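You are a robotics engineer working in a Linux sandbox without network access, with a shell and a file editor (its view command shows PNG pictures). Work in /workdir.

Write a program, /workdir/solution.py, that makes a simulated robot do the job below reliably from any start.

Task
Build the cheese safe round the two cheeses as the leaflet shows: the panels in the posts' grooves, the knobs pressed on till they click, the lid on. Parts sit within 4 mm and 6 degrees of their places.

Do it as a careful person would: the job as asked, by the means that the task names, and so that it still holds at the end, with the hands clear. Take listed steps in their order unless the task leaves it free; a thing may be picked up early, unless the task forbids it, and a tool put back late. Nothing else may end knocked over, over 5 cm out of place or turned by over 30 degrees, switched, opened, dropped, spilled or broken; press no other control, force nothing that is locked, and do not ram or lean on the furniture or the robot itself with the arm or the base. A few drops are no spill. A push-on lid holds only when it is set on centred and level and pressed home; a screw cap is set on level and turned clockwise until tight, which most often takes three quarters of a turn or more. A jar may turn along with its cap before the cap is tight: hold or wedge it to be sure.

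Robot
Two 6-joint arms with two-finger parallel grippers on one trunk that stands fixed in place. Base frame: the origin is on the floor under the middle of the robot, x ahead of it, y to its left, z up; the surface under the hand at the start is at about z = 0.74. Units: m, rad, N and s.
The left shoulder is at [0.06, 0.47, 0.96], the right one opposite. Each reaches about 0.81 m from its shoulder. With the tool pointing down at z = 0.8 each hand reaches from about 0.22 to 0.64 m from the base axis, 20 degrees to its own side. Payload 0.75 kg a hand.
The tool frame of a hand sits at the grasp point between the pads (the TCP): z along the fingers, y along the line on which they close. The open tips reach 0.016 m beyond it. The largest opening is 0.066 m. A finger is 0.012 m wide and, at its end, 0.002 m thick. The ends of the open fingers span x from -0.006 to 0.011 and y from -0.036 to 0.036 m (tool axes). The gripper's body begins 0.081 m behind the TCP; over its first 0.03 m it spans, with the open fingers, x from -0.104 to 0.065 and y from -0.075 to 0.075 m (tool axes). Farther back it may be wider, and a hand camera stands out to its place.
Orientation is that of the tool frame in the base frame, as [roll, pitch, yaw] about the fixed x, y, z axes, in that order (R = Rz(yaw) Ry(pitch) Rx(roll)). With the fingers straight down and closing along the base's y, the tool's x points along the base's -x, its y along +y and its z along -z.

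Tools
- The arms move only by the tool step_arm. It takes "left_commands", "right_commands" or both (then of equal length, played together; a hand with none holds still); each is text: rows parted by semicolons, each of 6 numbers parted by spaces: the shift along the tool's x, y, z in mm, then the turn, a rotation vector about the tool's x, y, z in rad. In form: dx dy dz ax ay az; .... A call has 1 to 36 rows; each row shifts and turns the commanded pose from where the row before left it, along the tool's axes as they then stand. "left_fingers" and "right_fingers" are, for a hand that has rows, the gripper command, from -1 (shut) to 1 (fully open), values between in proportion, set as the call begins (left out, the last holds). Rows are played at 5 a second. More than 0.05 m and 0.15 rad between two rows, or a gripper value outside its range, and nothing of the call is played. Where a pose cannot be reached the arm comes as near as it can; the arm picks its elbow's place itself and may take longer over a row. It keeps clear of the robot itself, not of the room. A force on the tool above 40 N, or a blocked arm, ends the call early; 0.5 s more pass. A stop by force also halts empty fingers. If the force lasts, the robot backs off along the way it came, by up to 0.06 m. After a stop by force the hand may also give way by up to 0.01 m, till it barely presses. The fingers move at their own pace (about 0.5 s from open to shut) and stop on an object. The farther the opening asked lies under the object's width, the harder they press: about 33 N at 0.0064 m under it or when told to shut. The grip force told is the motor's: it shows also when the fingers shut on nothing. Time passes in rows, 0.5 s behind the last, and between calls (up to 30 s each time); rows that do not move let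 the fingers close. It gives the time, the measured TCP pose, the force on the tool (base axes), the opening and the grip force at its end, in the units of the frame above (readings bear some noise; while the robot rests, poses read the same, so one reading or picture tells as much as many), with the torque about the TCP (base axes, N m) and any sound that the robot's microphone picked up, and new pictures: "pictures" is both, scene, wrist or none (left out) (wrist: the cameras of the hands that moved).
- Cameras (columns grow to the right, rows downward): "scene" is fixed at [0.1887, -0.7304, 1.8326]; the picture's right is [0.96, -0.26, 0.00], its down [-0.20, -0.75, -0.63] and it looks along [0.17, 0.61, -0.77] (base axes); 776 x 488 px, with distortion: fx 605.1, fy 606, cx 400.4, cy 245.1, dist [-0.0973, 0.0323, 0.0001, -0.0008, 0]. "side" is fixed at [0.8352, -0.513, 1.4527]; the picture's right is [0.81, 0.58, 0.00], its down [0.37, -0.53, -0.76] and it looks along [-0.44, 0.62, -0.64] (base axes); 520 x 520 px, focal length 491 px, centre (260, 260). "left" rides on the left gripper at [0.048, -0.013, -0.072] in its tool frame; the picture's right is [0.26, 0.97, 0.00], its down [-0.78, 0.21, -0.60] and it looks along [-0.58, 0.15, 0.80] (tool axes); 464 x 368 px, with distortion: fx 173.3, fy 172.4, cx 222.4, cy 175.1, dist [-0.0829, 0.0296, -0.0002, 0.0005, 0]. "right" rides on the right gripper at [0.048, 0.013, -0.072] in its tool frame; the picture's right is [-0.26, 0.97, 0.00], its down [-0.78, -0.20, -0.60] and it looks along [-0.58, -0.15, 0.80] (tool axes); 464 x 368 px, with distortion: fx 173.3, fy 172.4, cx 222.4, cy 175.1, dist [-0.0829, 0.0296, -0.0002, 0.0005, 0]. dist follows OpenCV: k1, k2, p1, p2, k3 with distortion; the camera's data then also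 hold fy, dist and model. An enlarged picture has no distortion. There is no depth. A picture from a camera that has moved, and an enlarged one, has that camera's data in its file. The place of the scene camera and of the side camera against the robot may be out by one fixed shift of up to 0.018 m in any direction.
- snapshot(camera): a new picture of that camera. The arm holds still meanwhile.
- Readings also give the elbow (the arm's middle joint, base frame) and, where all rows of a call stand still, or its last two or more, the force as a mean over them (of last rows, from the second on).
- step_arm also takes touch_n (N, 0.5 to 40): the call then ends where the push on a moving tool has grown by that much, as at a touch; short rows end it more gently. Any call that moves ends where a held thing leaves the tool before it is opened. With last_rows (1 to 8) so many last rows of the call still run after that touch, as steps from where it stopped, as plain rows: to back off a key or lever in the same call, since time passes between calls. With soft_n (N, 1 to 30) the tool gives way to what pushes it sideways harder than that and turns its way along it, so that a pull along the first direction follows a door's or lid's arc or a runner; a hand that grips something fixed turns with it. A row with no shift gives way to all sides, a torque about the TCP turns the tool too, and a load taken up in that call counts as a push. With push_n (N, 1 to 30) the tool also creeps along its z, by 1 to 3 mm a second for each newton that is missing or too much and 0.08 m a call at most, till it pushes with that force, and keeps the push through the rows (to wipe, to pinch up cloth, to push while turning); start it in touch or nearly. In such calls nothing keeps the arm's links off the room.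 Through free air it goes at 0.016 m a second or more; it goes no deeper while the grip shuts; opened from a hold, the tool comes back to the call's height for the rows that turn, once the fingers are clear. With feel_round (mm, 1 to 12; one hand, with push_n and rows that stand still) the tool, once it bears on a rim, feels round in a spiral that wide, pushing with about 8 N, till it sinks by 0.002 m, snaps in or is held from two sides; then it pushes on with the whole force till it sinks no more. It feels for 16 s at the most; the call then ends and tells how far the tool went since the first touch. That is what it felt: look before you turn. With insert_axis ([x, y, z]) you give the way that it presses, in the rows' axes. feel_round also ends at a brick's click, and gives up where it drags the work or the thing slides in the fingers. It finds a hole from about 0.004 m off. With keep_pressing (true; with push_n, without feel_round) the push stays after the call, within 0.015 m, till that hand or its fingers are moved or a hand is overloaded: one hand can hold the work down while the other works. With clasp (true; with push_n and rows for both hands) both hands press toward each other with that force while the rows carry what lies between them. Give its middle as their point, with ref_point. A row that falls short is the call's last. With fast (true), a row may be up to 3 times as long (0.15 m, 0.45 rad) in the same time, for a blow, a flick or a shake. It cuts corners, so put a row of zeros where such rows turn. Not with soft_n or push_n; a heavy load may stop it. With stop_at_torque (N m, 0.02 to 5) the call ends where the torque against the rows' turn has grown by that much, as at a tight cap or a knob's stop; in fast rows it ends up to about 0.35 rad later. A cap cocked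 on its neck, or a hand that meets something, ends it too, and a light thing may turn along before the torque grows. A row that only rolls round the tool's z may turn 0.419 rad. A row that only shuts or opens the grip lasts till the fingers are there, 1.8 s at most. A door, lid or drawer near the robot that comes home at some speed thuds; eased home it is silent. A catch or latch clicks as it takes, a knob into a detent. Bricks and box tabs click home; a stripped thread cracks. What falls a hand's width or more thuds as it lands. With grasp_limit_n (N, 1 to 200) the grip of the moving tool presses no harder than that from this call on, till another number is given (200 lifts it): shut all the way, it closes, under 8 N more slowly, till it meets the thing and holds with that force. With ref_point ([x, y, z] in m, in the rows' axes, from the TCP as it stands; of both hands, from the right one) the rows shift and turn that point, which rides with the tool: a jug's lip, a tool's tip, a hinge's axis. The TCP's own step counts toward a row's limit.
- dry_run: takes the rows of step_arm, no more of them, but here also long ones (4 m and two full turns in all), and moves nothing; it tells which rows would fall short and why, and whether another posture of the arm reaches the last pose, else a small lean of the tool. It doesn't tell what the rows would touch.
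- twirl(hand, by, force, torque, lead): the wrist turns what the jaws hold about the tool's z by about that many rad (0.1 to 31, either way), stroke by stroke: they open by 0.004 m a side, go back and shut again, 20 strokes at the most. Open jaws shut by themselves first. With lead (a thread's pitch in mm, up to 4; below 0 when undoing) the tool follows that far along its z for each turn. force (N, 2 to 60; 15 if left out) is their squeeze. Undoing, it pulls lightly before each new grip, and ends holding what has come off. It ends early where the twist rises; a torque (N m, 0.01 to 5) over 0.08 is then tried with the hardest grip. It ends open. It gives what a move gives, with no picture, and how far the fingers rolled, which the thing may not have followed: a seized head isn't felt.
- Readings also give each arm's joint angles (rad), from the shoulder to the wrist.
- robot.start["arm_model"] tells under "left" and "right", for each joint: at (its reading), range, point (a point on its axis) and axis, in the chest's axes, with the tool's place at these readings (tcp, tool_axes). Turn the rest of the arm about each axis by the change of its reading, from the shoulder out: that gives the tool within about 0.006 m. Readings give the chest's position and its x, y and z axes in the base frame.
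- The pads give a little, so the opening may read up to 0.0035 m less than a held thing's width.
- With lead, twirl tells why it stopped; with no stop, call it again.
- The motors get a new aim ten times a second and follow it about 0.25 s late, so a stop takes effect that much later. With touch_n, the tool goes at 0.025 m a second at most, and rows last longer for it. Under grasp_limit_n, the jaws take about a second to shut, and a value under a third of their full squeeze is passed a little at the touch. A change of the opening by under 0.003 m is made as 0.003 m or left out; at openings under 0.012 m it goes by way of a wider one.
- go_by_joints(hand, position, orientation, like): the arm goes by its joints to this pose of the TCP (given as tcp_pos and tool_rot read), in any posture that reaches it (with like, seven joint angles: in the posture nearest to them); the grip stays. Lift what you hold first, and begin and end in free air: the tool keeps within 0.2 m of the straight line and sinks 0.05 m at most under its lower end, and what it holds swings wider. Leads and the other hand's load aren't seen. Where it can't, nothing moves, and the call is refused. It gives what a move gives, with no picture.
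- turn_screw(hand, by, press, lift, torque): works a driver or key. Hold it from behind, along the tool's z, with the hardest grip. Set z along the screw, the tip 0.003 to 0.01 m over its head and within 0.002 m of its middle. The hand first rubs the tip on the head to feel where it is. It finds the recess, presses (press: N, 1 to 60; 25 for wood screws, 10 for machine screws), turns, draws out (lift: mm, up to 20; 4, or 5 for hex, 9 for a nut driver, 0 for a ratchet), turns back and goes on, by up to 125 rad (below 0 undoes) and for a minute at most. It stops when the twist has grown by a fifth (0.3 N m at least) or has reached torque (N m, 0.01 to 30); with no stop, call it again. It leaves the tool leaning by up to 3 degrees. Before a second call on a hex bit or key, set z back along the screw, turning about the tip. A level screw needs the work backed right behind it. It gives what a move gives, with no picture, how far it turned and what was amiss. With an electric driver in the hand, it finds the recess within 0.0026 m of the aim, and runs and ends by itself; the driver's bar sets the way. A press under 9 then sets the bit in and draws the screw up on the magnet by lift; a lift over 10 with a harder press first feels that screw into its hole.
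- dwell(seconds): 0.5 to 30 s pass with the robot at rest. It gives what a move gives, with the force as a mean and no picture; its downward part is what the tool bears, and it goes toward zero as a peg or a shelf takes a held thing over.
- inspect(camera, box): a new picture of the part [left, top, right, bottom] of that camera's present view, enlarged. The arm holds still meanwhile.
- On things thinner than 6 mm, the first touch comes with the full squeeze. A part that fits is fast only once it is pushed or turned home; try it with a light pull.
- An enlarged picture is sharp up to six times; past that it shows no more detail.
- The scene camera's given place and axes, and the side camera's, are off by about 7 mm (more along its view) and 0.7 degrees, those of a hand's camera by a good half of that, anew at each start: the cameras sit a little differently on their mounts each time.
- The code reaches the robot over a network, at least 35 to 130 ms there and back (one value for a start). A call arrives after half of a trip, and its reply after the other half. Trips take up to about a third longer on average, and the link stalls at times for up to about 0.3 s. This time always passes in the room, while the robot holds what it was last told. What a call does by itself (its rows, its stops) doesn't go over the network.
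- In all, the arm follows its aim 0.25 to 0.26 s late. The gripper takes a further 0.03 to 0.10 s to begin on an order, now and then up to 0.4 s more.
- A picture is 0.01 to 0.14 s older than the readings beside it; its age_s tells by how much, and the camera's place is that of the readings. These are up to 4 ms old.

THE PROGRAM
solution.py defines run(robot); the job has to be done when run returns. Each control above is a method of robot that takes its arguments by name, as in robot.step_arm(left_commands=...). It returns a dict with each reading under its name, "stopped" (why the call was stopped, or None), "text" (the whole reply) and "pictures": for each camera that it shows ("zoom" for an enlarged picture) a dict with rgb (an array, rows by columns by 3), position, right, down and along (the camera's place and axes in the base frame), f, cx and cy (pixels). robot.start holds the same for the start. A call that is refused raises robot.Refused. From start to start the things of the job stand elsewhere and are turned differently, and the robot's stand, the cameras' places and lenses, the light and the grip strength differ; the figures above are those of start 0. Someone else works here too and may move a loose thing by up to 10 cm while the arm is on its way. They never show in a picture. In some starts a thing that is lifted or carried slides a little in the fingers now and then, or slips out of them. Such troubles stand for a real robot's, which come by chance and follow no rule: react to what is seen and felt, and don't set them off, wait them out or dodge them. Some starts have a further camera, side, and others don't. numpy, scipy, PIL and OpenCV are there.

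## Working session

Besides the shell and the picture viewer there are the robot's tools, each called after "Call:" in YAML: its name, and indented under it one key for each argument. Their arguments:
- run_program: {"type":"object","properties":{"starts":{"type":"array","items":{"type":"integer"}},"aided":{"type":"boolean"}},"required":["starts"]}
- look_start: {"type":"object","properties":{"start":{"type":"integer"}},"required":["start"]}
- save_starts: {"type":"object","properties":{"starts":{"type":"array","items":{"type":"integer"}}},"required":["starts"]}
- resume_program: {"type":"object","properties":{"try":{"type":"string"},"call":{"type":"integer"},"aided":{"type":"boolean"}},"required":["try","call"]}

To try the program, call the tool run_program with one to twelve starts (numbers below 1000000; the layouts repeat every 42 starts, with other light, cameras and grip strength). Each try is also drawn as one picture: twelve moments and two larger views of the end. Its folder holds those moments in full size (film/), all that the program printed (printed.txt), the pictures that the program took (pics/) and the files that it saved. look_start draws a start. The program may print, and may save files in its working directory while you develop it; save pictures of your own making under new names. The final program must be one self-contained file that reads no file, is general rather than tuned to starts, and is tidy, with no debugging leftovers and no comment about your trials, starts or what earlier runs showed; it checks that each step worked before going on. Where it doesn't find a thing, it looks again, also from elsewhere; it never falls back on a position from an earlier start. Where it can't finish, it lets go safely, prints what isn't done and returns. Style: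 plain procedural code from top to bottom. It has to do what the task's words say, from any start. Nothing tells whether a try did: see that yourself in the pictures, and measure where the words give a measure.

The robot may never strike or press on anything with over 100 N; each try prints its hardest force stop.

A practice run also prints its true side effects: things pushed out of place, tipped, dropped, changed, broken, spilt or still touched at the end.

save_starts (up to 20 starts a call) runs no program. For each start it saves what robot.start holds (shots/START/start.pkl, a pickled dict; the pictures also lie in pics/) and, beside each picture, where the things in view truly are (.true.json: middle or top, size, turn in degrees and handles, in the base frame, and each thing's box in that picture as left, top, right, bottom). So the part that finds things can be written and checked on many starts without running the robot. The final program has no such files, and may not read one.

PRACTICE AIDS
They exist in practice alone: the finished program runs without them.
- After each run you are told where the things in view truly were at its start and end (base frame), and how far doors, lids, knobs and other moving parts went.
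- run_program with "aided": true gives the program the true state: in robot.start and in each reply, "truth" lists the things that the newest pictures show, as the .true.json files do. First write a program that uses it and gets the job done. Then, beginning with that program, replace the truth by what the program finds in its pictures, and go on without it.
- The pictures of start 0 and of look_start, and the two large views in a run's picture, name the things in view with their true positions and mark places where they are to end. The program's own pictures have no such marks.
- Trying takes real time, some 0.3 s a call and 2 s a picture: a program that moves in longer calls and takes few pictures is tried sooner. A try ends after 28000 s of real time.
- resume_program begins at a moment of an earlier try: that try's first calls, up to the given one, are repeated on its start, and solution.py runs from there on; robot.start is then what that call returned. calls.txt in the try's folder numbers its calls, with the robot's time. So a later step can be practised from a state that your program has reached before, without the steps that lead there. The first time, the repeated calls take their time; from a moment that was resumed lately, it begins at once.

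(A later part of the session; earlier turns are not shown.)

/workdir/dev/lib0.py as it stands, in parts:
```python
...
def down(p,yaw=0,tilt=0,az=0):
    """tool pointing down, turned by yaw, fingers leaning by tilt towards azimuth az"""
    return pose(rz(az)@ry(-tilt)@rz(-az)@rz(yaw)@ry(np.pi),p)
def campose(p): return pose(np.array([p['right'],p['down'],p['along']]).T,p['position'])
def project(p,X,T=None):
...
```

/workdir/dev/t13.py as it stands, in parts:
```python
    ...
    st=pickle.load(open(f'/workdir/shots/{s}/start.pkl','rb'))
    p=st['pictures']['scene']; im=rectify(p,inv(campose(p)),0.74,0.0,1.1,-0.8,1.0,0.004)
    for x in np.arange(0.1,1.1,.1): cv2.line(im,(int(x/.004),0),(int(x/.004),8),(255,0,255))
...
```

View /workdir/dev/m1.png

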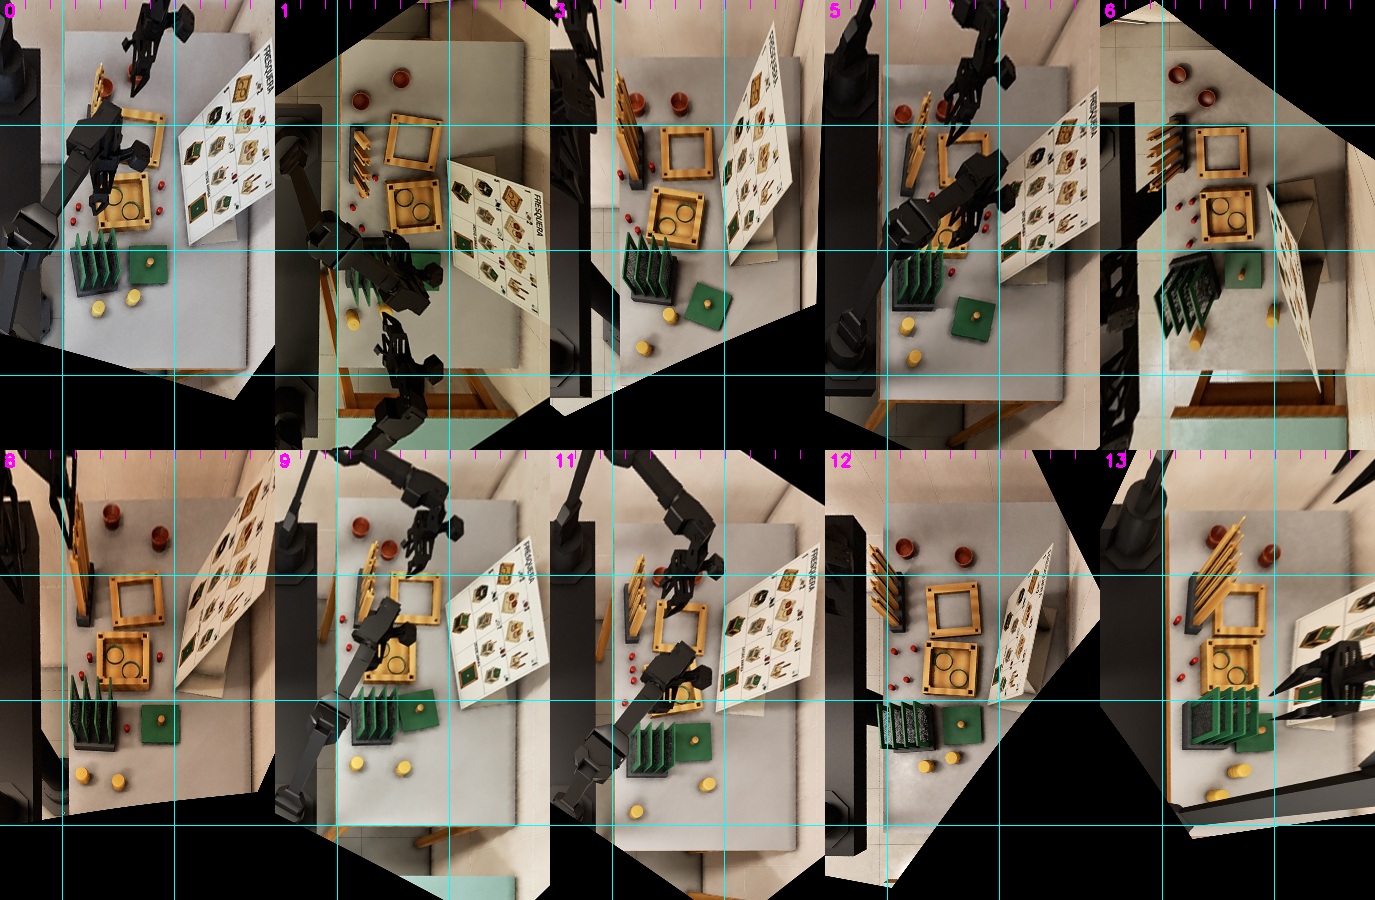

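```bash
mkdir -p /workdir/dev/src && cd /workdir/dev/src && cat > 00_head.py <<'E'
"""Builds the cheese safe as its leaflet shows.

The arms are first calibrated against the base, as the hand cameras see it.  The parts are found by colour and
measured by fitting edge models to the pictures.  The base is slid to where the arms reach all of it.  Then each
part is picked, measured in the hand, set in and checked: saucers, cheeses, posts, panels, frame, knobs and lid.
"""
import itertools

import cv2
import numpy as np
from scipy.optimize import least_squares
from scipy.spatial import ConvexHull
from scipy.spatial.transform import Rotation

TABLE = 0.74
MM = 0.001
HANDS = ('left', 'right')
OTHER = {'left': 'right', 'right': 'left'}

LINK = {}      # the robot and its last reply
ARM = {}       # per hand: joints, calibration, friction, what it holds
CAMERA = {}    # per camera: lens, place, colour of the table
THINGS = []    # everything that is known on the table
ROOM = {}      # fixed obstacles


class Trouble(Exception):
    """A step did not work as planned."""
E
cat > 10_geometry.py <<'E'
# ---------------------------------------------------------------- geometry

def rx(a):
    c, s = np.cos(a), np.sin(a)
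    return np.array([[1, 0, 0], [0, c, -s], [0, s, c]])


def ry(a):
    c, s = np.cos(a), np.sin(a)
    return np.array([[c, 0, s], [0, 1, 0], [-s, 0, c]])


def rz(a):
    c, s = np.cos(a), np.sin(a)
    return np.array([[c, -s, 0], [s, c, 0], [0, 0, 1]])


def pose(R=None, p=(0, 0, 0)):
    T = np.eye(4)
    if R is not None:
        T[:3, :3] = R
    T[:3, 3] = p
    return T


def shift(x=0.0, y=0.0, z=0.0):
    return pose(None, (x, y, z))


def inv(T):
    return pose(T[:3, :3].T, -T[:3, :3].T @ T[:3, 3])


def apply(T, X):
    return X @ T[:3, :3].T + T[:3, 3]


def twist(x):
    """The pose with shift x[:3] and rotation vector x[3:]."""
    return pose(cv2.Rodrigues(np.array(x[3:], float))[0], x[:3])


def untwist(T):
    return np.r_[T[:3, 3], Rotation.from_matrix(T[:3, :3]).as_rotvec()]


def between(A, B, share):
    return A @ twist(untwist(inv(A) @ B) * share)


def yaw_of(T):
    return np.arctan2(T[1, 0] - T[0, 1], T[0, 0] + T[1, 1])


def lean_of(T):
    return np.arccos(np.clip(T[2, 2], -1, 1))


def norm(v):
    return np.linalg.norm(v, axis=-1)


def unit(v):
    return v / np.maximum(norm(v), 1e-12)[..., None]


def downward(point, yaw=0.0, tilt=0.0):
    """Tool pose with the fingers down, closing level; tilt leans them towards the heading yaw."""
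    return pose(rz(yaw) @ ry(np.pi - tilt), point)
E
cat > 20_shapes.py <<'E'
# ---------------------------------------------------------------- shapes (drawn in mm)
# A shape has edges (two ends and two face normals) to fit to pictures, convex solids that hide and
# collide, and points on its skin that are tested against the solids of other shapes.

WOOD, YELLOW, RED, GREEN, DARK, BARE = range(6)
FACES = 28


def square(half, z, at=(0, 0), half_y=None):
    half_y = half if half_y is None else half_y
    return np.array([[at[0] + i * half, at[1] + j * half_y, z] for i, j in ((1, -1), (1, 1), (-1, 1), (-1, -1))], float)


def circle(radius, z, at=(0, 0), n=36):
    a = np.arange(n) * 2 * np.pi / n
    return np.c_[at[0] + radius * np.cos(a), at[1] + radius * np.sin(a), np.full(n, z)]


def block(low, high):
    return np.array(list(itertools.product(*zip(low, high))), float)


def loft(loops, first=-1, last=1):
    """Edges of the skin through the loops; first and last tell whether the end faces look up or down."""
    L = np.array(loops, float)
    N, n = np.roll(L, -1, 1), L.shape[1]
    F = unit(np.cross(N[1:] - L[:-1], L[1:] - N[:-1]))
    C = np.concatenate([np.tile((0, 0, first), (1, n, 1)), F, np.tile((0, 0, last), (1, n, 1))])
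    around = np.stack([L, N, C[:-1], C[1:]], 2).reshape(-1, 4, 3)
    along = np.stack([L[:-1], L[1:], F, np.roll(F, 1, 1)], 2).reshape(-1, 4, 3)
    return np.concatenate([around, along])


def lathe(profile, at=(0, 0), first=-1):
    return loft([circle(r, z, at) for r, z in profile], first)


def drums(profile):
    return [np.r_[circle(*a, n=12), circle(*b, n=12)] for a, b in zip(profile, profile[1:])]


def fourfold(items):
    return [np.array(item, float) @ rz(k * np.pi / 2).T for k in range(4) for item in items]


def make_shape(hulls, skins=(), gap=8):
    """hulls: the corners of each solid; skins: (colour, edges) pairs; gap: spacing of the skin points."""
    planes, balls, points = [], [], []
    for corners in hulls:
        hull = ConvexHull(corners)
        faces = np.unique(np.round(hull.equations, 5) + 0.0, axis=0)
        planes.append(np.r_[faces, np.tile((0, 0, 0, -1e4), (FACES - len(faces), 1))])
        middle = (corners.min(0) + corners.max(0)) / 2
        balls.append(np.r_[middle, norm(corners - middle).max()])
        for a, b, c in corners[hull.simplices]:
            n = int(min(max(norm(a - b), norm(b - c), norm(c - a)) / gap, 24)) + 1
            points += [(i * a + j * b + (n - i - j) * c) / n for i in range(n + 1) for j in range(n + 1 - i)]
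    points = np.array(points)
    points = points[np.argsort(-norm(points - points.mean(0)), kind='stable')]
    points = points[np.unique(np.round(points / gap), axis=0, return_index=True)[1]]
    edges = np.concatenate([e for _, e in skins] + [np.zeros((0, 4, 3))])
    return dict(planes=np.array(planes) * (1, 1, 1, MM), balls=np.array(balls) * MM, points=points * MM,
                corners=np.concatenate(hulls) * MM, edges=edges * np.array([MM, MM, 1, 1])[:, None],
                tint=np.array([tint for tint, e in skins for _ in e], int))


def base_shape():
    wall = lambda z: np.concatenate(fourfold([[(76.5, -69.5, z), (76.5, 69.5, z), (69.5, 69.5, z)]]))
    wood = [loft([square(100, 0), square(100, 28)]), loft([wall(28), wall(10)], 1)]
    wood += fourfold([loft([square(9.4, 28, (85, 85)), square(7.4, 26, (85, 85))], 1)[:4]])
    rings = [lathe([(36.6, 10), (36.6, 13.6), (33, 13.6), (33, 10)], (a, a), 1) for a in (29.5, -29.5)]
    hulls = [block((-100, -100, 0), (100, 100, 10))]
    hulls += fourfold([block((76.5, -70, 0), (100, 70, 28)), block((69.5, 69.5, 0), (100, 100, 28))])
    return make_shape(hulls, [(WOOD, e) for e in wood] + [(GREEN, e) for e in rings], 14)


def frame_shape():
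    wood = [loft([square(100, 0), square(100, 12)]), loft([square(70, 12), square(70, 0)], 1, -1)]
    wood += fourfold([loft([square(6.8, 12, (85, 85)), square(4.8, 10, (85, 85))], 1)[:4]])
    return make_shape(fourfold([block((70, -100, 0), (100, 100, 12))]), [(WOOD, e) for e in wood], 14)


def post_shape():
    """Its origin is at the shoulder; the grooves face +x and +y."""
    section = lambda g, z: np.array([(x, y, z) for x, y in (
        (13, -13), (13, -g), (6, -g), (6, g), (13, g), (13, 13),
        (g, 13), (g, 6), (-g, 6), (-g, 13), (-13, 13), (-13, -13))], float)
    peg = [(4, 116), (4, 136), (1, 139)]
    wood = [loft([section(3.6, 0), section(3.6, 112), section(5.5, 116)]),
            loft([square(7, -17), square(7, 0)]), lathe(peg, first=1)]
    hulls = [block((-13, -13, 0), (6, 6, 116)), block((-7, -7, -17), (7, 7, 0)), drums(peg)[0]]
    hulls += [np.array([(i * x, j * y, z) for g, z in ((3.6, 0), (3.6, 112), (5.5, 116))
                        for x in (g, 13) for y in (g, 13)]) for i, j in ((1, 1), (1, -1), (-1, 1))]
    return make_shape(hulls, [(WOOD, e) for e in wood])


def panel_shape():
    """It stands on its lower edge, along x."""
    outline = lambda t: np.array([(x, z, t) for x, z in (
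        (76.5, 0), (78.5, 2), (78.5, 113), (76.5, 115), (-76.5, 115), (-78.5, 113), (-78.5, 2), (-76.5, 0))])
    window = loft([square(60.5, t, (0, 57.5), 39.5) for t in (3, -3)], 1, -1)[:8]
    upright = rx(np.pi / 2).T
    green = np.concatenate([loft([outline(-3), outline(3)]), window]) @ upright
    return make_shape([np.r_[outline(-3), outline(3)] @ upright], [(GREEN, green)], 12)


def lid_shape():
    handle = [(10, 14.5), (10, 24), (12.2, 31.8), (9.7, 36), (2, 37)]
    green = [loft([square(68.5, 0), square(68.5, 8)]), loft([square(73.6, 8), square(73.6, 14.5)])]
    hulls = [block((-68.5, -68.5, 0), (68.5, 68.5, 8)), block((-73.6, -73.6, 8), (73.6, 73.6, 14.5))]
    return make_shape(hulls + drums(handle[:4]), [(GREEN, e) for e in green] + [(WOOD, lathe(handle, first=1))], 12)


def saucer_shape():
    profile = [(30.2, 0), (30.2, 3), (35.4, 19.7), (33.5, 21), (31.6, 19.7), (27.7, 4)]
    wall = [(30.2, 0), (35.4, 19.7), (31.6, 19.7), (26.7, 0)]
    hulls = [np.array([(r * np.cos(a), r * np.sin(a), z) for r, z in wall for a in (k * np.pi / 8, (k + 1) * np.pi / 8)])
             for k in range(16)]
    return make_shape(hulls + drums([(30, 0), (30, 4)]), [(RED, lathe(profile))])


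def round_shape(tint, profile):
    return make_shape(drums(profile), [(tint, lathe(profile))], 6)


def rack_shape(half_x, half_y):
    edges = loft([square(half_x, 0, half_y=half_y), square(half_x, 22, half_y=half_y)])
    return make_shape([block((-half_x, -half_y, 0), (half_x, half_y, 22))], [(DARK, edges)], 20)


SHAPE = dict(
    base=base_shape(), frame=frame_shape(), post=post_shape(), panel=panel_shape(), lid=lid_shape(),
    saucer=saucer_shape(), post_rack=rack_shape(110, 25), panel_rack=rack_shape(92, 83),
    cheese=round_shape(YELLOW, [(22, 0), (24.9, 5), (24.9, 35), (22.4, 42), (19, 44)]),
    knob=round_shape(RED, [(8.2, 0), (11, 15.3), (10.2, 20), (6, 22)]))

# The arm's own shapes: a finger is drawn for the +y side with its pad at y = 0.
FINGER = make_shape([
    np.array([(-4, 0, 16), (9, 0, 16), (-4, 2, 16), (9, 2, 16), (-7, 0, -20), (10, 0, -20), (-7, 8, -20), (10, 8, -20)], float),
    np.array([(-7, 0, -20), (10, 0, -20), (-7, 8, -20), (10, 8, -20), (-15, 0, -81), (15, 0, -81), (-15, 30, -81), (15, 30, -81)], float)],
    gap=4)
PALM = make_shape([block((-30, -75, -130), (30, 75, -81)), block((-104, -25, -150), (65, 25, -81)),
                   block((-35, -35, -220), (35, 35, -130))], gap=16)
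FOREARM = make_shape([block((-30, -35, -20), (30, 35, 320))], gap=30)
UPPER_ARM = make_shape([block((-30, -45, -30), (80, 45, 320))], gap=30)


def solids(items):
    """The solids of (shape, pose) pairs in the base frame: their face planes and their enclosing balls."""
    planes, balls = [np.zeros((0, FACES, 4))], [np.zeros((0, 4))]
    for shape, T in items:
        normal = shape['planes'][..., :3] @ T[:3, :3].T
        planes.append(np.dstack([normal, shape['planes'][..., 3] - normal @ T[:3, 3]]))
        balls.append(np.c_[apply(T, shape['balls'][:, :3]), shape['balls'][:, 3]])
    return np.concatenate(planes), np.concatenate(balls)


def clearance(points, scene, limit=0.03):
    """The least distance (at most limit) from the points to the solids; below zero inside one."""
    planes, balls = scene
    near = norm(np.clip(balls[:, :3], points.min(0), points.max(0)) - balls[:, :3]) < balls[:, 3] + limit
    planes, balls = planes[near], balls[near]
    apart = (points ** 2).sum(1)[:, None] - 2 * points @ balls[:, :3].T + (balls[:, :3] ** 2).sum(1)
    i, k = np.nonzero(apart < (balls[:, 3] + limit) ** 2)
    if not len(i):
        return limit
    return min(limit, (planes[k] @ np.c_[points[i], np.ones(len(i))][..., None]).max(1).min())


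def hidden(points, eye, scene):
    """Which points the solids hide from the eye."""
    planes, balls = scene
    ray, to_ball = unit(points - eye), balls[:, :3] - eye
    along = ray @ to_ball.T
    i, k = np.nonzero(((to_ball ** 2).sum(1) - along ** 2 < balls[:, 3] ** 2)
                      & (along - balls[:, 3] < norm(points - eye)[:, None]))
    at_point = (planes[k] @ np.c_[points[i], np.ones(len(i))][..., None])[..., 0] + 0.4 * MM
    at_eye = (planes @ np.r_[eye, 1])[k] + 0.4 * MM
    cut = at_point / np.where(at_point == at_eye, 1e-9, at_point - at_eye)
    enter = np.where(at_point > 0, np.where(at_eye > 0, 2, cut), 0).max(1, initial=0)
    leave = np.where((at_point <= 0) & (at_eye > 0), cut, 1).min(1, initial=1)
    return np.bincount(i[enter < leave], minlength=len(points)) > 0
E
cat > 30_arm.py <<'E'
# ---------------------------------------------------------------- arm model
# Joint vectors are in terms of the readings.  An arm's calibration turns them into true poses: it holds
# joint offsets (6), the camera's shift on the hand (6), the shoulder's shift (6) and each joint's sag (6).

TURN = {'left': -1.0, 'right': 1.0}
SHOULDER = {'left': np.array([0.06, 0.47, 0.96]), 'right': np.array([0.06, -0.47, 0.96])}
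ELBOW_OUT, LINK_LENGTH, HAND_LENGTH = 0.05955, 0.3, 0.1998
JOINT_LOW = np.array([-1.7, -1.2, 0.42, -2.3, 0.25, -2.9])
JOINT_HIGH = np.array([2.2, 1.12, 2.7, 2.3, 2.05, 2.9])
CALIBRATION_SPREAD = np.r_[0.02, 0.01, 0.01, [0.05] * 3, 0.003, 0.003, 0.007, [0.005] * 3,
                           0.008, 0.008, 0.003, [0.004] * 3, 1e-5, 0.0005, 0.001, [0.003] * 3]
OPENING = 0.066


def links(hand, q):
    """Poses of upper arm, forearm and tool of the ideal arm."""
    s = TURN[hand]
    upper = pose(rz(s * q[0]) @ ry(q[1]), SHOULDER[hand])
    fore = upper @ pose(ry(q[2]), (ELBOW_OUT, 0, LINK_LENGTH))
    R = rz(s * q[3]) @ ry(q[4]) @ rz(s * q[5])
    return upper, fore, fore @ pose(R, R[:, 2] * HAND_LENGTH + (0, 0, LINK_LENGTH))


def joint_axes(hand, q):
    """A point on each joint's axis, the axes, and the tool pose of the ideal arm."""
    s = TURN[hand]
    upper, fore, tool = links(hand, q)
    wrist = tool[:3, 3] - HAND_LENGTH * tool[:3, 2]
    points = np.array([upper[:3, 3], upper[:3, 3], fore[:3, 3], wrist, wrist, wrist])
    pitch = fore[:3, :3] @ rz(s * q[3])[:, 1]
    return points, np.array([(0, 0, s), upper[:3, 1], upper[:3, 1], s * fore[:3, 2], pitch, s * tool[:3, 2]]), tool


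def weight_torque(hand, q):
    points, axes, tool = joint_axes(hand, q)
    upper = points[1] + 0.7 * (points[2] - points[1])
    fore = (points[2] + points[3]) / 2
    palm = points[3] + 0.09 * tool[:3, 2] - 0.01 * tool[:3, 0]
    arm = 0.9 * (palm - points)
    arm[:3] += 0.8 * (fore - points[:3])
    arm[:2] += 0.8 * (upper - points[:2])
    return 9.81 * (axes[:, 1] * arm[:, 0] - axes[:, 0] * arm[:, 1])


def ideal_joints(hand, T):
    """Joints of the ideal arm (elbow up, wrist bent down) for a tool pose, or None out of reach."""
    s = TURN[hand]
    w = T[:3, 3] - HAND_LENGTH * T[:3, 2] - SHOULDER[hand]
    a, b, crook = np.hypot(ELBOW_OUT, LINK_LENGTH), LINK_LENGTH, np.arctan2(ELBOW_OUT, LINK_LENGTH)
    c = (w @ w - a * a - b * b) / (2 * a * b)
    if abs(c) > 1:
        return None
    heading, bend = np.arctan2(w[1], w[0]), np.arccos(c)
    rise = np.arctan2(np.hypot(w[0], w[1]), w[2]) - np.arctan2(b * np.sin(bend), a + b * c)
    M = (rz(heading) @ ry(rise + bend)).T @ T[:3, :3]
    return np.array([s * heading, rise - crook, bend + crook, s * np.arctan2(M[1, 2], M[0, 2]),
                     np.arccos(np.clip(M[2, 2], -1, 1)), s * np.arctan2(M[2, 1], -M[2, 0])])


def root_of(hand, cal):
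    return pose(None, SHOULDER[hand]) @ twist(cal[12:18]) @ pose(None, -SHOULDER[hand])


def tool_at(hand, q=None, cal=None):
    """The true tool pose at these joint readings (the present ones if left out)."""
    q = ARM[hand]['q'] if q is None else q
    cal = ARM[hand]['cal'] if cal is None else cal
    return root_of(hand, cal) @ links(hand, q + cal[:6] + cal[18:] * weight_torque(hand, q))[2]


def eye_of(hand, cal=None):
    """The hand camera's pose in the tool frame."""
    return CAMERA[hand]['mount'] @ twist((ARM[hand]['cal'] if cal is None else cal)[6:12])


def joints_for(hand, T, slack=0.0):
    """The joint readings that put the tool truly at T, or None beyond the joints' working range."""
    cal = ARM[hand]['cal']
    q = ideal_joints(hand, inv(root_of(hand, cal)) @ T)
    if q is None:
        return None
    q = q - cal[:6]
    q = q - cal[18:] * weight_torque(hand, q)
    return q if np.all(q > JOINT_LOW - slack) and np.all(q < JOINT_HIGH + slack) else None


def finger_shapes(T, width):
    mirror = pose(np.diag([1.0, -1.0, 1.0]))
    return [(FINGER, T @ shift(y=width / 2)), (FINGER, T @ mirror @ shift(y=width / 2))]


def arm_shapes(hand):
    arm, T = ARM[hand], tool_at(hand)
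    upper, fore, _ = links(hand, arm['q'])
    return finger_shapes(T, arm['width']) + [(PALM, T), (FOREARM, fore), (UPPER_ARM, upper)]


def read_tool(reply, hand):
    return pose(Rotation.from_euler('xyz', reply[hand + '_tool_rot']).as_matrix(), reply[hand + '_tcp_pos'])


def take_readings(reply):
    """Notes a reply.  The coarse joint readings are refined with the tool pose; held things move along."""
    LINK['reply'] = reply
    for hand in HANDS:
        q = np.delete(np.array(reply[hand + '_joint angles'], float), 2)
        points, axes, tool = joint_axes(hand, q)
        seen = read_tool(reply, hand)
        miss = np.r_[seen[:3, 3] - tool[:3, 3], untwist(seen @ inv(tool))[3:]]
        noise = np.repeat([0.15 * MM, 0.001], 3)
        J = np.c_[np.cross(axes, tool[:3, 3] - points), axes].T / noise[:, None]
        q += np.linalg.solve(J.T @ J + np.eye(6) / 0.0006 ** 2, J.T @ (miss / noise))
        ARM[hand].update(q=q, width=reply[hand + '_gripper_width'])
        if ARM[hand]['held']:
            ARM[hand]['held']['pose'] = tool_at(hand) @ ARM[hand]['grip']
    return reply
E
cat > 40_vision.py <<'E'
# ---------------------------------------------------------------- pictures

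def lens_of(picture):
    return dict(f=np.array([picture['f'], picture.get('fy', picture['f'])]), dist=picture.get('dist'),
                centre=np.array([picture['cx'], picture['cy']]), size=np.array(picture['rgb'].shape[1::-1]))


def place_of(picture):
    axes = np.array([picture['right'], picture['down'], picture['along']]).T
    return pose(Rotation.from_matrix(axes).as_matrix(), picture['position'])


def pixels(lens, points):
    """Pixels of points given in the camera's frame; far outside the picture for those out of sight."""
    xy = points[:, :2] / np.maximum(points[:, 2:], 1e-4)
    if lens['dist'] is not None:
        k1, k2, p1, p2, _ = lens['dist']
        x, y = np.clip(xy, -3, 3).T
        r2 = x * x + y * y
        g = 1 + k1 * r2 + k2 * r2 * r2
        xy = np.c_[x * g + 2 * p1 * x * y + p2 * (r2 + 2 * x * x), y * g + p1 * (r2 + 2 * y * y) + 2 * p2 * x * y]
    return np.where(points[:, 2:] > 0.005, np.clip(xy * lens['f'] + lens['centre'], -1e4, 1e4), -1e4)


def inside(lens, uv, border=3):
    return np.all((uv > border) & (uv < lens['size'] - 1 - border), 1)


def camera_pose(name, q=None):
    return tool_at(name, q) @ eye_of(name) if name in HANDS else CAMERA[name]['pose']


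def take_picture(name, points=None, border=8):
    """A picture from a camera: its whole view, or enlarged round the points (None if they are out of sight)."""
    if points is None:
        picture = LINK['robot'].snapshot(camera=name)['pictures'][name]
    else:
        lens = CAMERA[name]['lens']
        uv = pixels(lens, apply(inv(camera_pose(name)), points))
        uv = uv[inside(lens, uv, -20)]
        if len(uv) < 3:
            return None
        low, high = uv.min(0) - border, uv.max(0) + border
        half = np.maximum((high - low) / 2, lens['size'] / 12)
        low, high = np.maximum((low + high) / 2 - half, 0), np.minimum((low + high) / 2 + half, lens['size'])
        picture = LINK['robot'].inspect(camera=name, box=[int(v) for v in (*low, *high)])['pictures']['zoom']
    return dict(name=name, rgb=picture['rgb'], lens=lens_of(picture), pose=camera_pose(name), blurred={},
                q=ARM[name]['q'] if name in HANDS else None, robot=arm_shapes('left') + arm_shapes('right'))


def note_table_colour(picture):
    """The table's colour in a camera's whole view is its white for all later pictures."""
    spots = np.array([(x, y, TABLE) for x in np.arange(0.3, 0.68, 0.01) for y in np.arange(-0.4, 0.7, 0.01)])
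    uv = pixels(picture['lens'], apply(inv(picture['pose']), spots))
    u, v = uv[inside(picture['lens'], uv)].astype(int).T
    rgb = picture['rgb'][v, u] + 2.0
    pale = (rgb.min(1) > 0.6 * rgb.max(1)) & (rgb.max(1) > 70)
    CAMERA[picture['name']]['white'] = np.median(rgb[pale], 0) if pale.sum() > 50 else np.array([160.0, 150, 135])


def colours(picture):
    """How much each pixel looks like wood, yellow, red, green, dark and the bare table."""
    if 'colours' not in picture:
        rgb = (cv2.GaussianBlur(picture['rgb'].astype(np.float32), (0, 0), 0.7) + 2) / CAMERA[picture['name']]['white']
        r, g, b = np.moveaxis(rgb, 2, 0)
        hue = np.degrees(np.arctan2(0.866 * (g - b), r - (g + b) / 2))
        hue = np.where(hue < -90, hue + 360, hue)
        value = rgb.max(2)
        strength = 1 - rgb.min(2) / value
        band = lambda *edges: np.interp(hue, edges, (0, 1, 1, 0))
        vivid = np.interp(strength, (0.25, 0.42), (0, 1)) * np.interp(value, (0.08, 0.16), (0, 1))
        green = np.interp(strength, (0.14, 0.28), (0, 1)) * np.interp(value, (0.05, 0.1), (0, 1)) * band(80, 110, 185, 205)
        pale = (1 - vivid) * (1 - green)
        lit = np.interp(value, (0.36, 0.56), (0, 1))
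        picture['colours'] = np.dstack([vivid * band(12, 21, 45, 54), vivid * band(33, 42, 65, 75),
                                        vivid * band(-25, -12, 17, 25), green, pale * (1 - lit), pale * lit]).astype(np.float32)
    return picture['colours']


def blurred(picture, level):
    """The picture with shadows evened out and colour stressed, blurred for a search at this level."""
    if level not in picture['blurred']:
        root = np.sqrt(cv2.GaussianBlur(picture['rgb'].astype(np.float32), (0, 0), 0.7 * 2 ** level) + 4)
        picture['blurred'][level] = 2 * root - root.mean(2, keepdims=True)
    return picture['blurred'][level]


# ---------------------------------------------------------------- fitting edge models

def shapes_of(things):
    return [(SHAPE[thing['kind']], thing['pose']) for thing in things]


def edge_samples(items, picture, others, most=700):
    """Points on the edges of (shape, pose) pairs that the picture should show.

    Gives the points, their pixels, the edge normals in the picture (pointing into the shape) and their colours.
    """
    lens, view, eye = picture['lens'], inv(picture['pose']), picture['pose'][:3, 3]
    E = np.concatenate([np.concatenate([apply(T, s['edges'][:, :2]), s['edges'][:, 2:] @ T[:3, :3].T], 1) for s, T in items])
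    tint = np.concatenate([shape['tint'] for shape, _ in items])
    facing = (E[:, 2:] * unit(eye - E[:, :2].mean(1))[:, None]).sum(2)
    crease = ((E[:, 2] * E[:, 3]).sum(1) < 0.85) & (facing.min(1) > 0)
    shown = (facing.prod(1) < 0) | crease
    E, tint = E[shown], tint[shown]
    length = norm(unit(E[:, 0] - eye) - unit(E[:, 1] - eye)) * lens['f'][0]
    total = np.r_[0, np.cumsum(length)]
    at = np.arange(1.5, total[-1], max(3.0, total[-1] / (4 * most)))
    k = np.searchsorted(total, at) - 1
    X = E[k, 0] + (E[k, 1] - E[k, 0]) * ((at - total[k]) / length[k])[:, None]
    keep = np.flatnonzero(inside(lens, pixels(lens, apply(view, X))))
    keep = keep[~hidden(X[keep], eye, solids(items + others + picture['robot']))]
    keep = keep[::len(keep) // most + 1]
    X, k = X[keep], k[keep]
    uv = pixels(lens, apply(view, X))
    normal = unit(pixels(lens, apply(view, X + 1e-4 * unit(E[k, 1] - E[k, 0]))) - uv)[:, ::-1] * (1, -1)
    inward = pixels(lens, apply(view, X - 1e-4 * (E[k, 2] + E[k, 3]))) - uv
    return X, uv, normal * np.where((normal * inward).sum(1) < 0, -1, 1)[:, None], tint[k]


def tint_at(picture, uv, tint):
    u, v = np.moveaxis(np.clip(np.round(uv), 0, picture['lens']['size'] - 1).astype(int), -1, 0)
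    return colours(picture)[v, u, tint]


def edge_candidates(picture, uv, normal, tint, sigma):
    """The strongest picture edges along each normal, within 3 sigma: their offsets (pixels) and weights."""
    level = int(max(0, np.ceil(np.log2(sigma / 3))))
    step = 0.5 * 2 ** level
    n = int(3 * sigma / step) + 6
    offsets = np.arange(-n, n + 1) * step
    profile = 0
    for aside in (-3 * step, 0, 3 * step):
        g = (uv[:, None] + normal[:, None] * offsets[:, None] + aside * normal[:, None, ::-1] * (1, -1)).astype(np.float32)
        profile = profile + cv2.remap(blurred(picture, level), g[..., 0], g[..., 1], cv2.INTER_LINEAR,
                                      borderMode=cv2.BORDER_REPLICATE) / 3
    slope = norm(profile[:, 2:] - profile[:, :-2])
    before, here, after = slope[:, :-2], slope[:, 1:-1], slope[:, 2:]
    peaks = np.where((here > before) & (here >= after) & (here > 0.15), here, 0)
    best = np.argsort(-peaks, 1)[:, :5]
    before, peaks, after = (np.take_along_axis(a, best, 1) for a in (before, peaks, after))
    found = offsets[2:-2][best] + (peaks > 0) * 0.5 * step * (before - after) / np.minimum(before - 2 * peaks + after, -1e-6)
    own = tint_at(picture, uv[:, None] + normal[:, None] * (found + 1 + 2 * step)[..., None], tint[:, None])
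    return found, np.minimum(peaks, 1) * (0.25 + 0.75 * own)


def fit_edges(items, pictures, frame, spread, others=(), widths=(4, 2.5, 1.5, 1, 0.6, 0.4, 0.3), gauge=None):
    """Moves the (shape, pose) pairs as one body till their edges lie on those in the pictures.

    spread: how far the body may be off along and about the axes of frame; widths: the search widths in mm.
    Pictures from other cameras than gauge may be off by a shift of their own.  Gives the motion, the share of
    the edge points that were matched, the share that has the right colour, and the information on the motion.
    """
    size = 6 + 2 * len(pictures)
    prior = np.diag(1 / np.r_[spread, np.repeat([1e-6 if gauge in (None, p['name']) else 1.5 * MM for p in pictures], 2)] ** 2)
    x, result = np.zeros(size), dict(motion=np.eye(4), match=0.0, colour=0.0, count=0, info=np.zeros((6, 6)))
    for width in widths:
        motion, parts = frame @ twist(x[:6]) @ inv(frame), []
        moved = [(shape, motion @ T) for shape, T in items]
        for i, picture in enumerate(pictures):
            X, uv, normal, tint = edge_samples(moved, picture, list(others))
            if len(X) < 12:
                continue
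            seen = apply(inv(picture['pose']), X)
            scale = picture['lens']['f'][0] / seen[:, 2:]
            uv = uv + x[6 + 2 * i:8 + 2 * i] * scale
            sigma = max(0.8, width * MM * np.median(scale))
            found, weight = edge_candidates(picture, uv, normal, tint, sigma)
            push = (np.c_[normal, -(normal * seen[:, :2]).sum(1) / seen[:, 2]] * scale) @ picture['pose'][:3, :3].T @ frame[:3, :3]
            J = np.zeros((len(X), size))
            J[:, :6] = np.c_[push, np.cross(apply(inv(frame), X) - x[:3], push)]
            J[:, 6 + 2 * i:8 + 2 * i] = normal * scale
            parts.append((J / sigma, found / sigma, weight, tint_at(picture, uv + 2 * normal, tint)))
        if not parts:
            return result
        J, found, weight, own = (np.concatenate(a) for a in zip(*parts))
        step = np.zeros(size)
        for _ in range(6):
            w = weight * np.exp(-0.5 * (found - (J @ step)[:, None]) ** 2)
            w /= w.sum(1, keepdims=True) + 0.08
            info = J.T @ (J * w.sum(1)[:, None]) / 6
            step = np.linalg.solve(info + prior, J.T @ (w * found).sum(1) / 6 - prior @ x)
        x[:3], x[6:] = x[:3] + step[:3], x[6:] + step[6:]
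        x[3:6] = untwist(twist(step[:6]) @ twist(x[:6]))[3:]
        info[6:, 6:] += prior[6:, 6:]
        result = dict(motion=frame @ twist(x[:6]) @ inv(frame), match=w.sum(1).mean(), colour=own.mean(), count=len(own),
                      info=info[:6, :6] - info[:6, 6:] @ np.linalg.solve(info[6:, 6:], info[6:, :6]))
    return result
E
```

```text
(no output)
```

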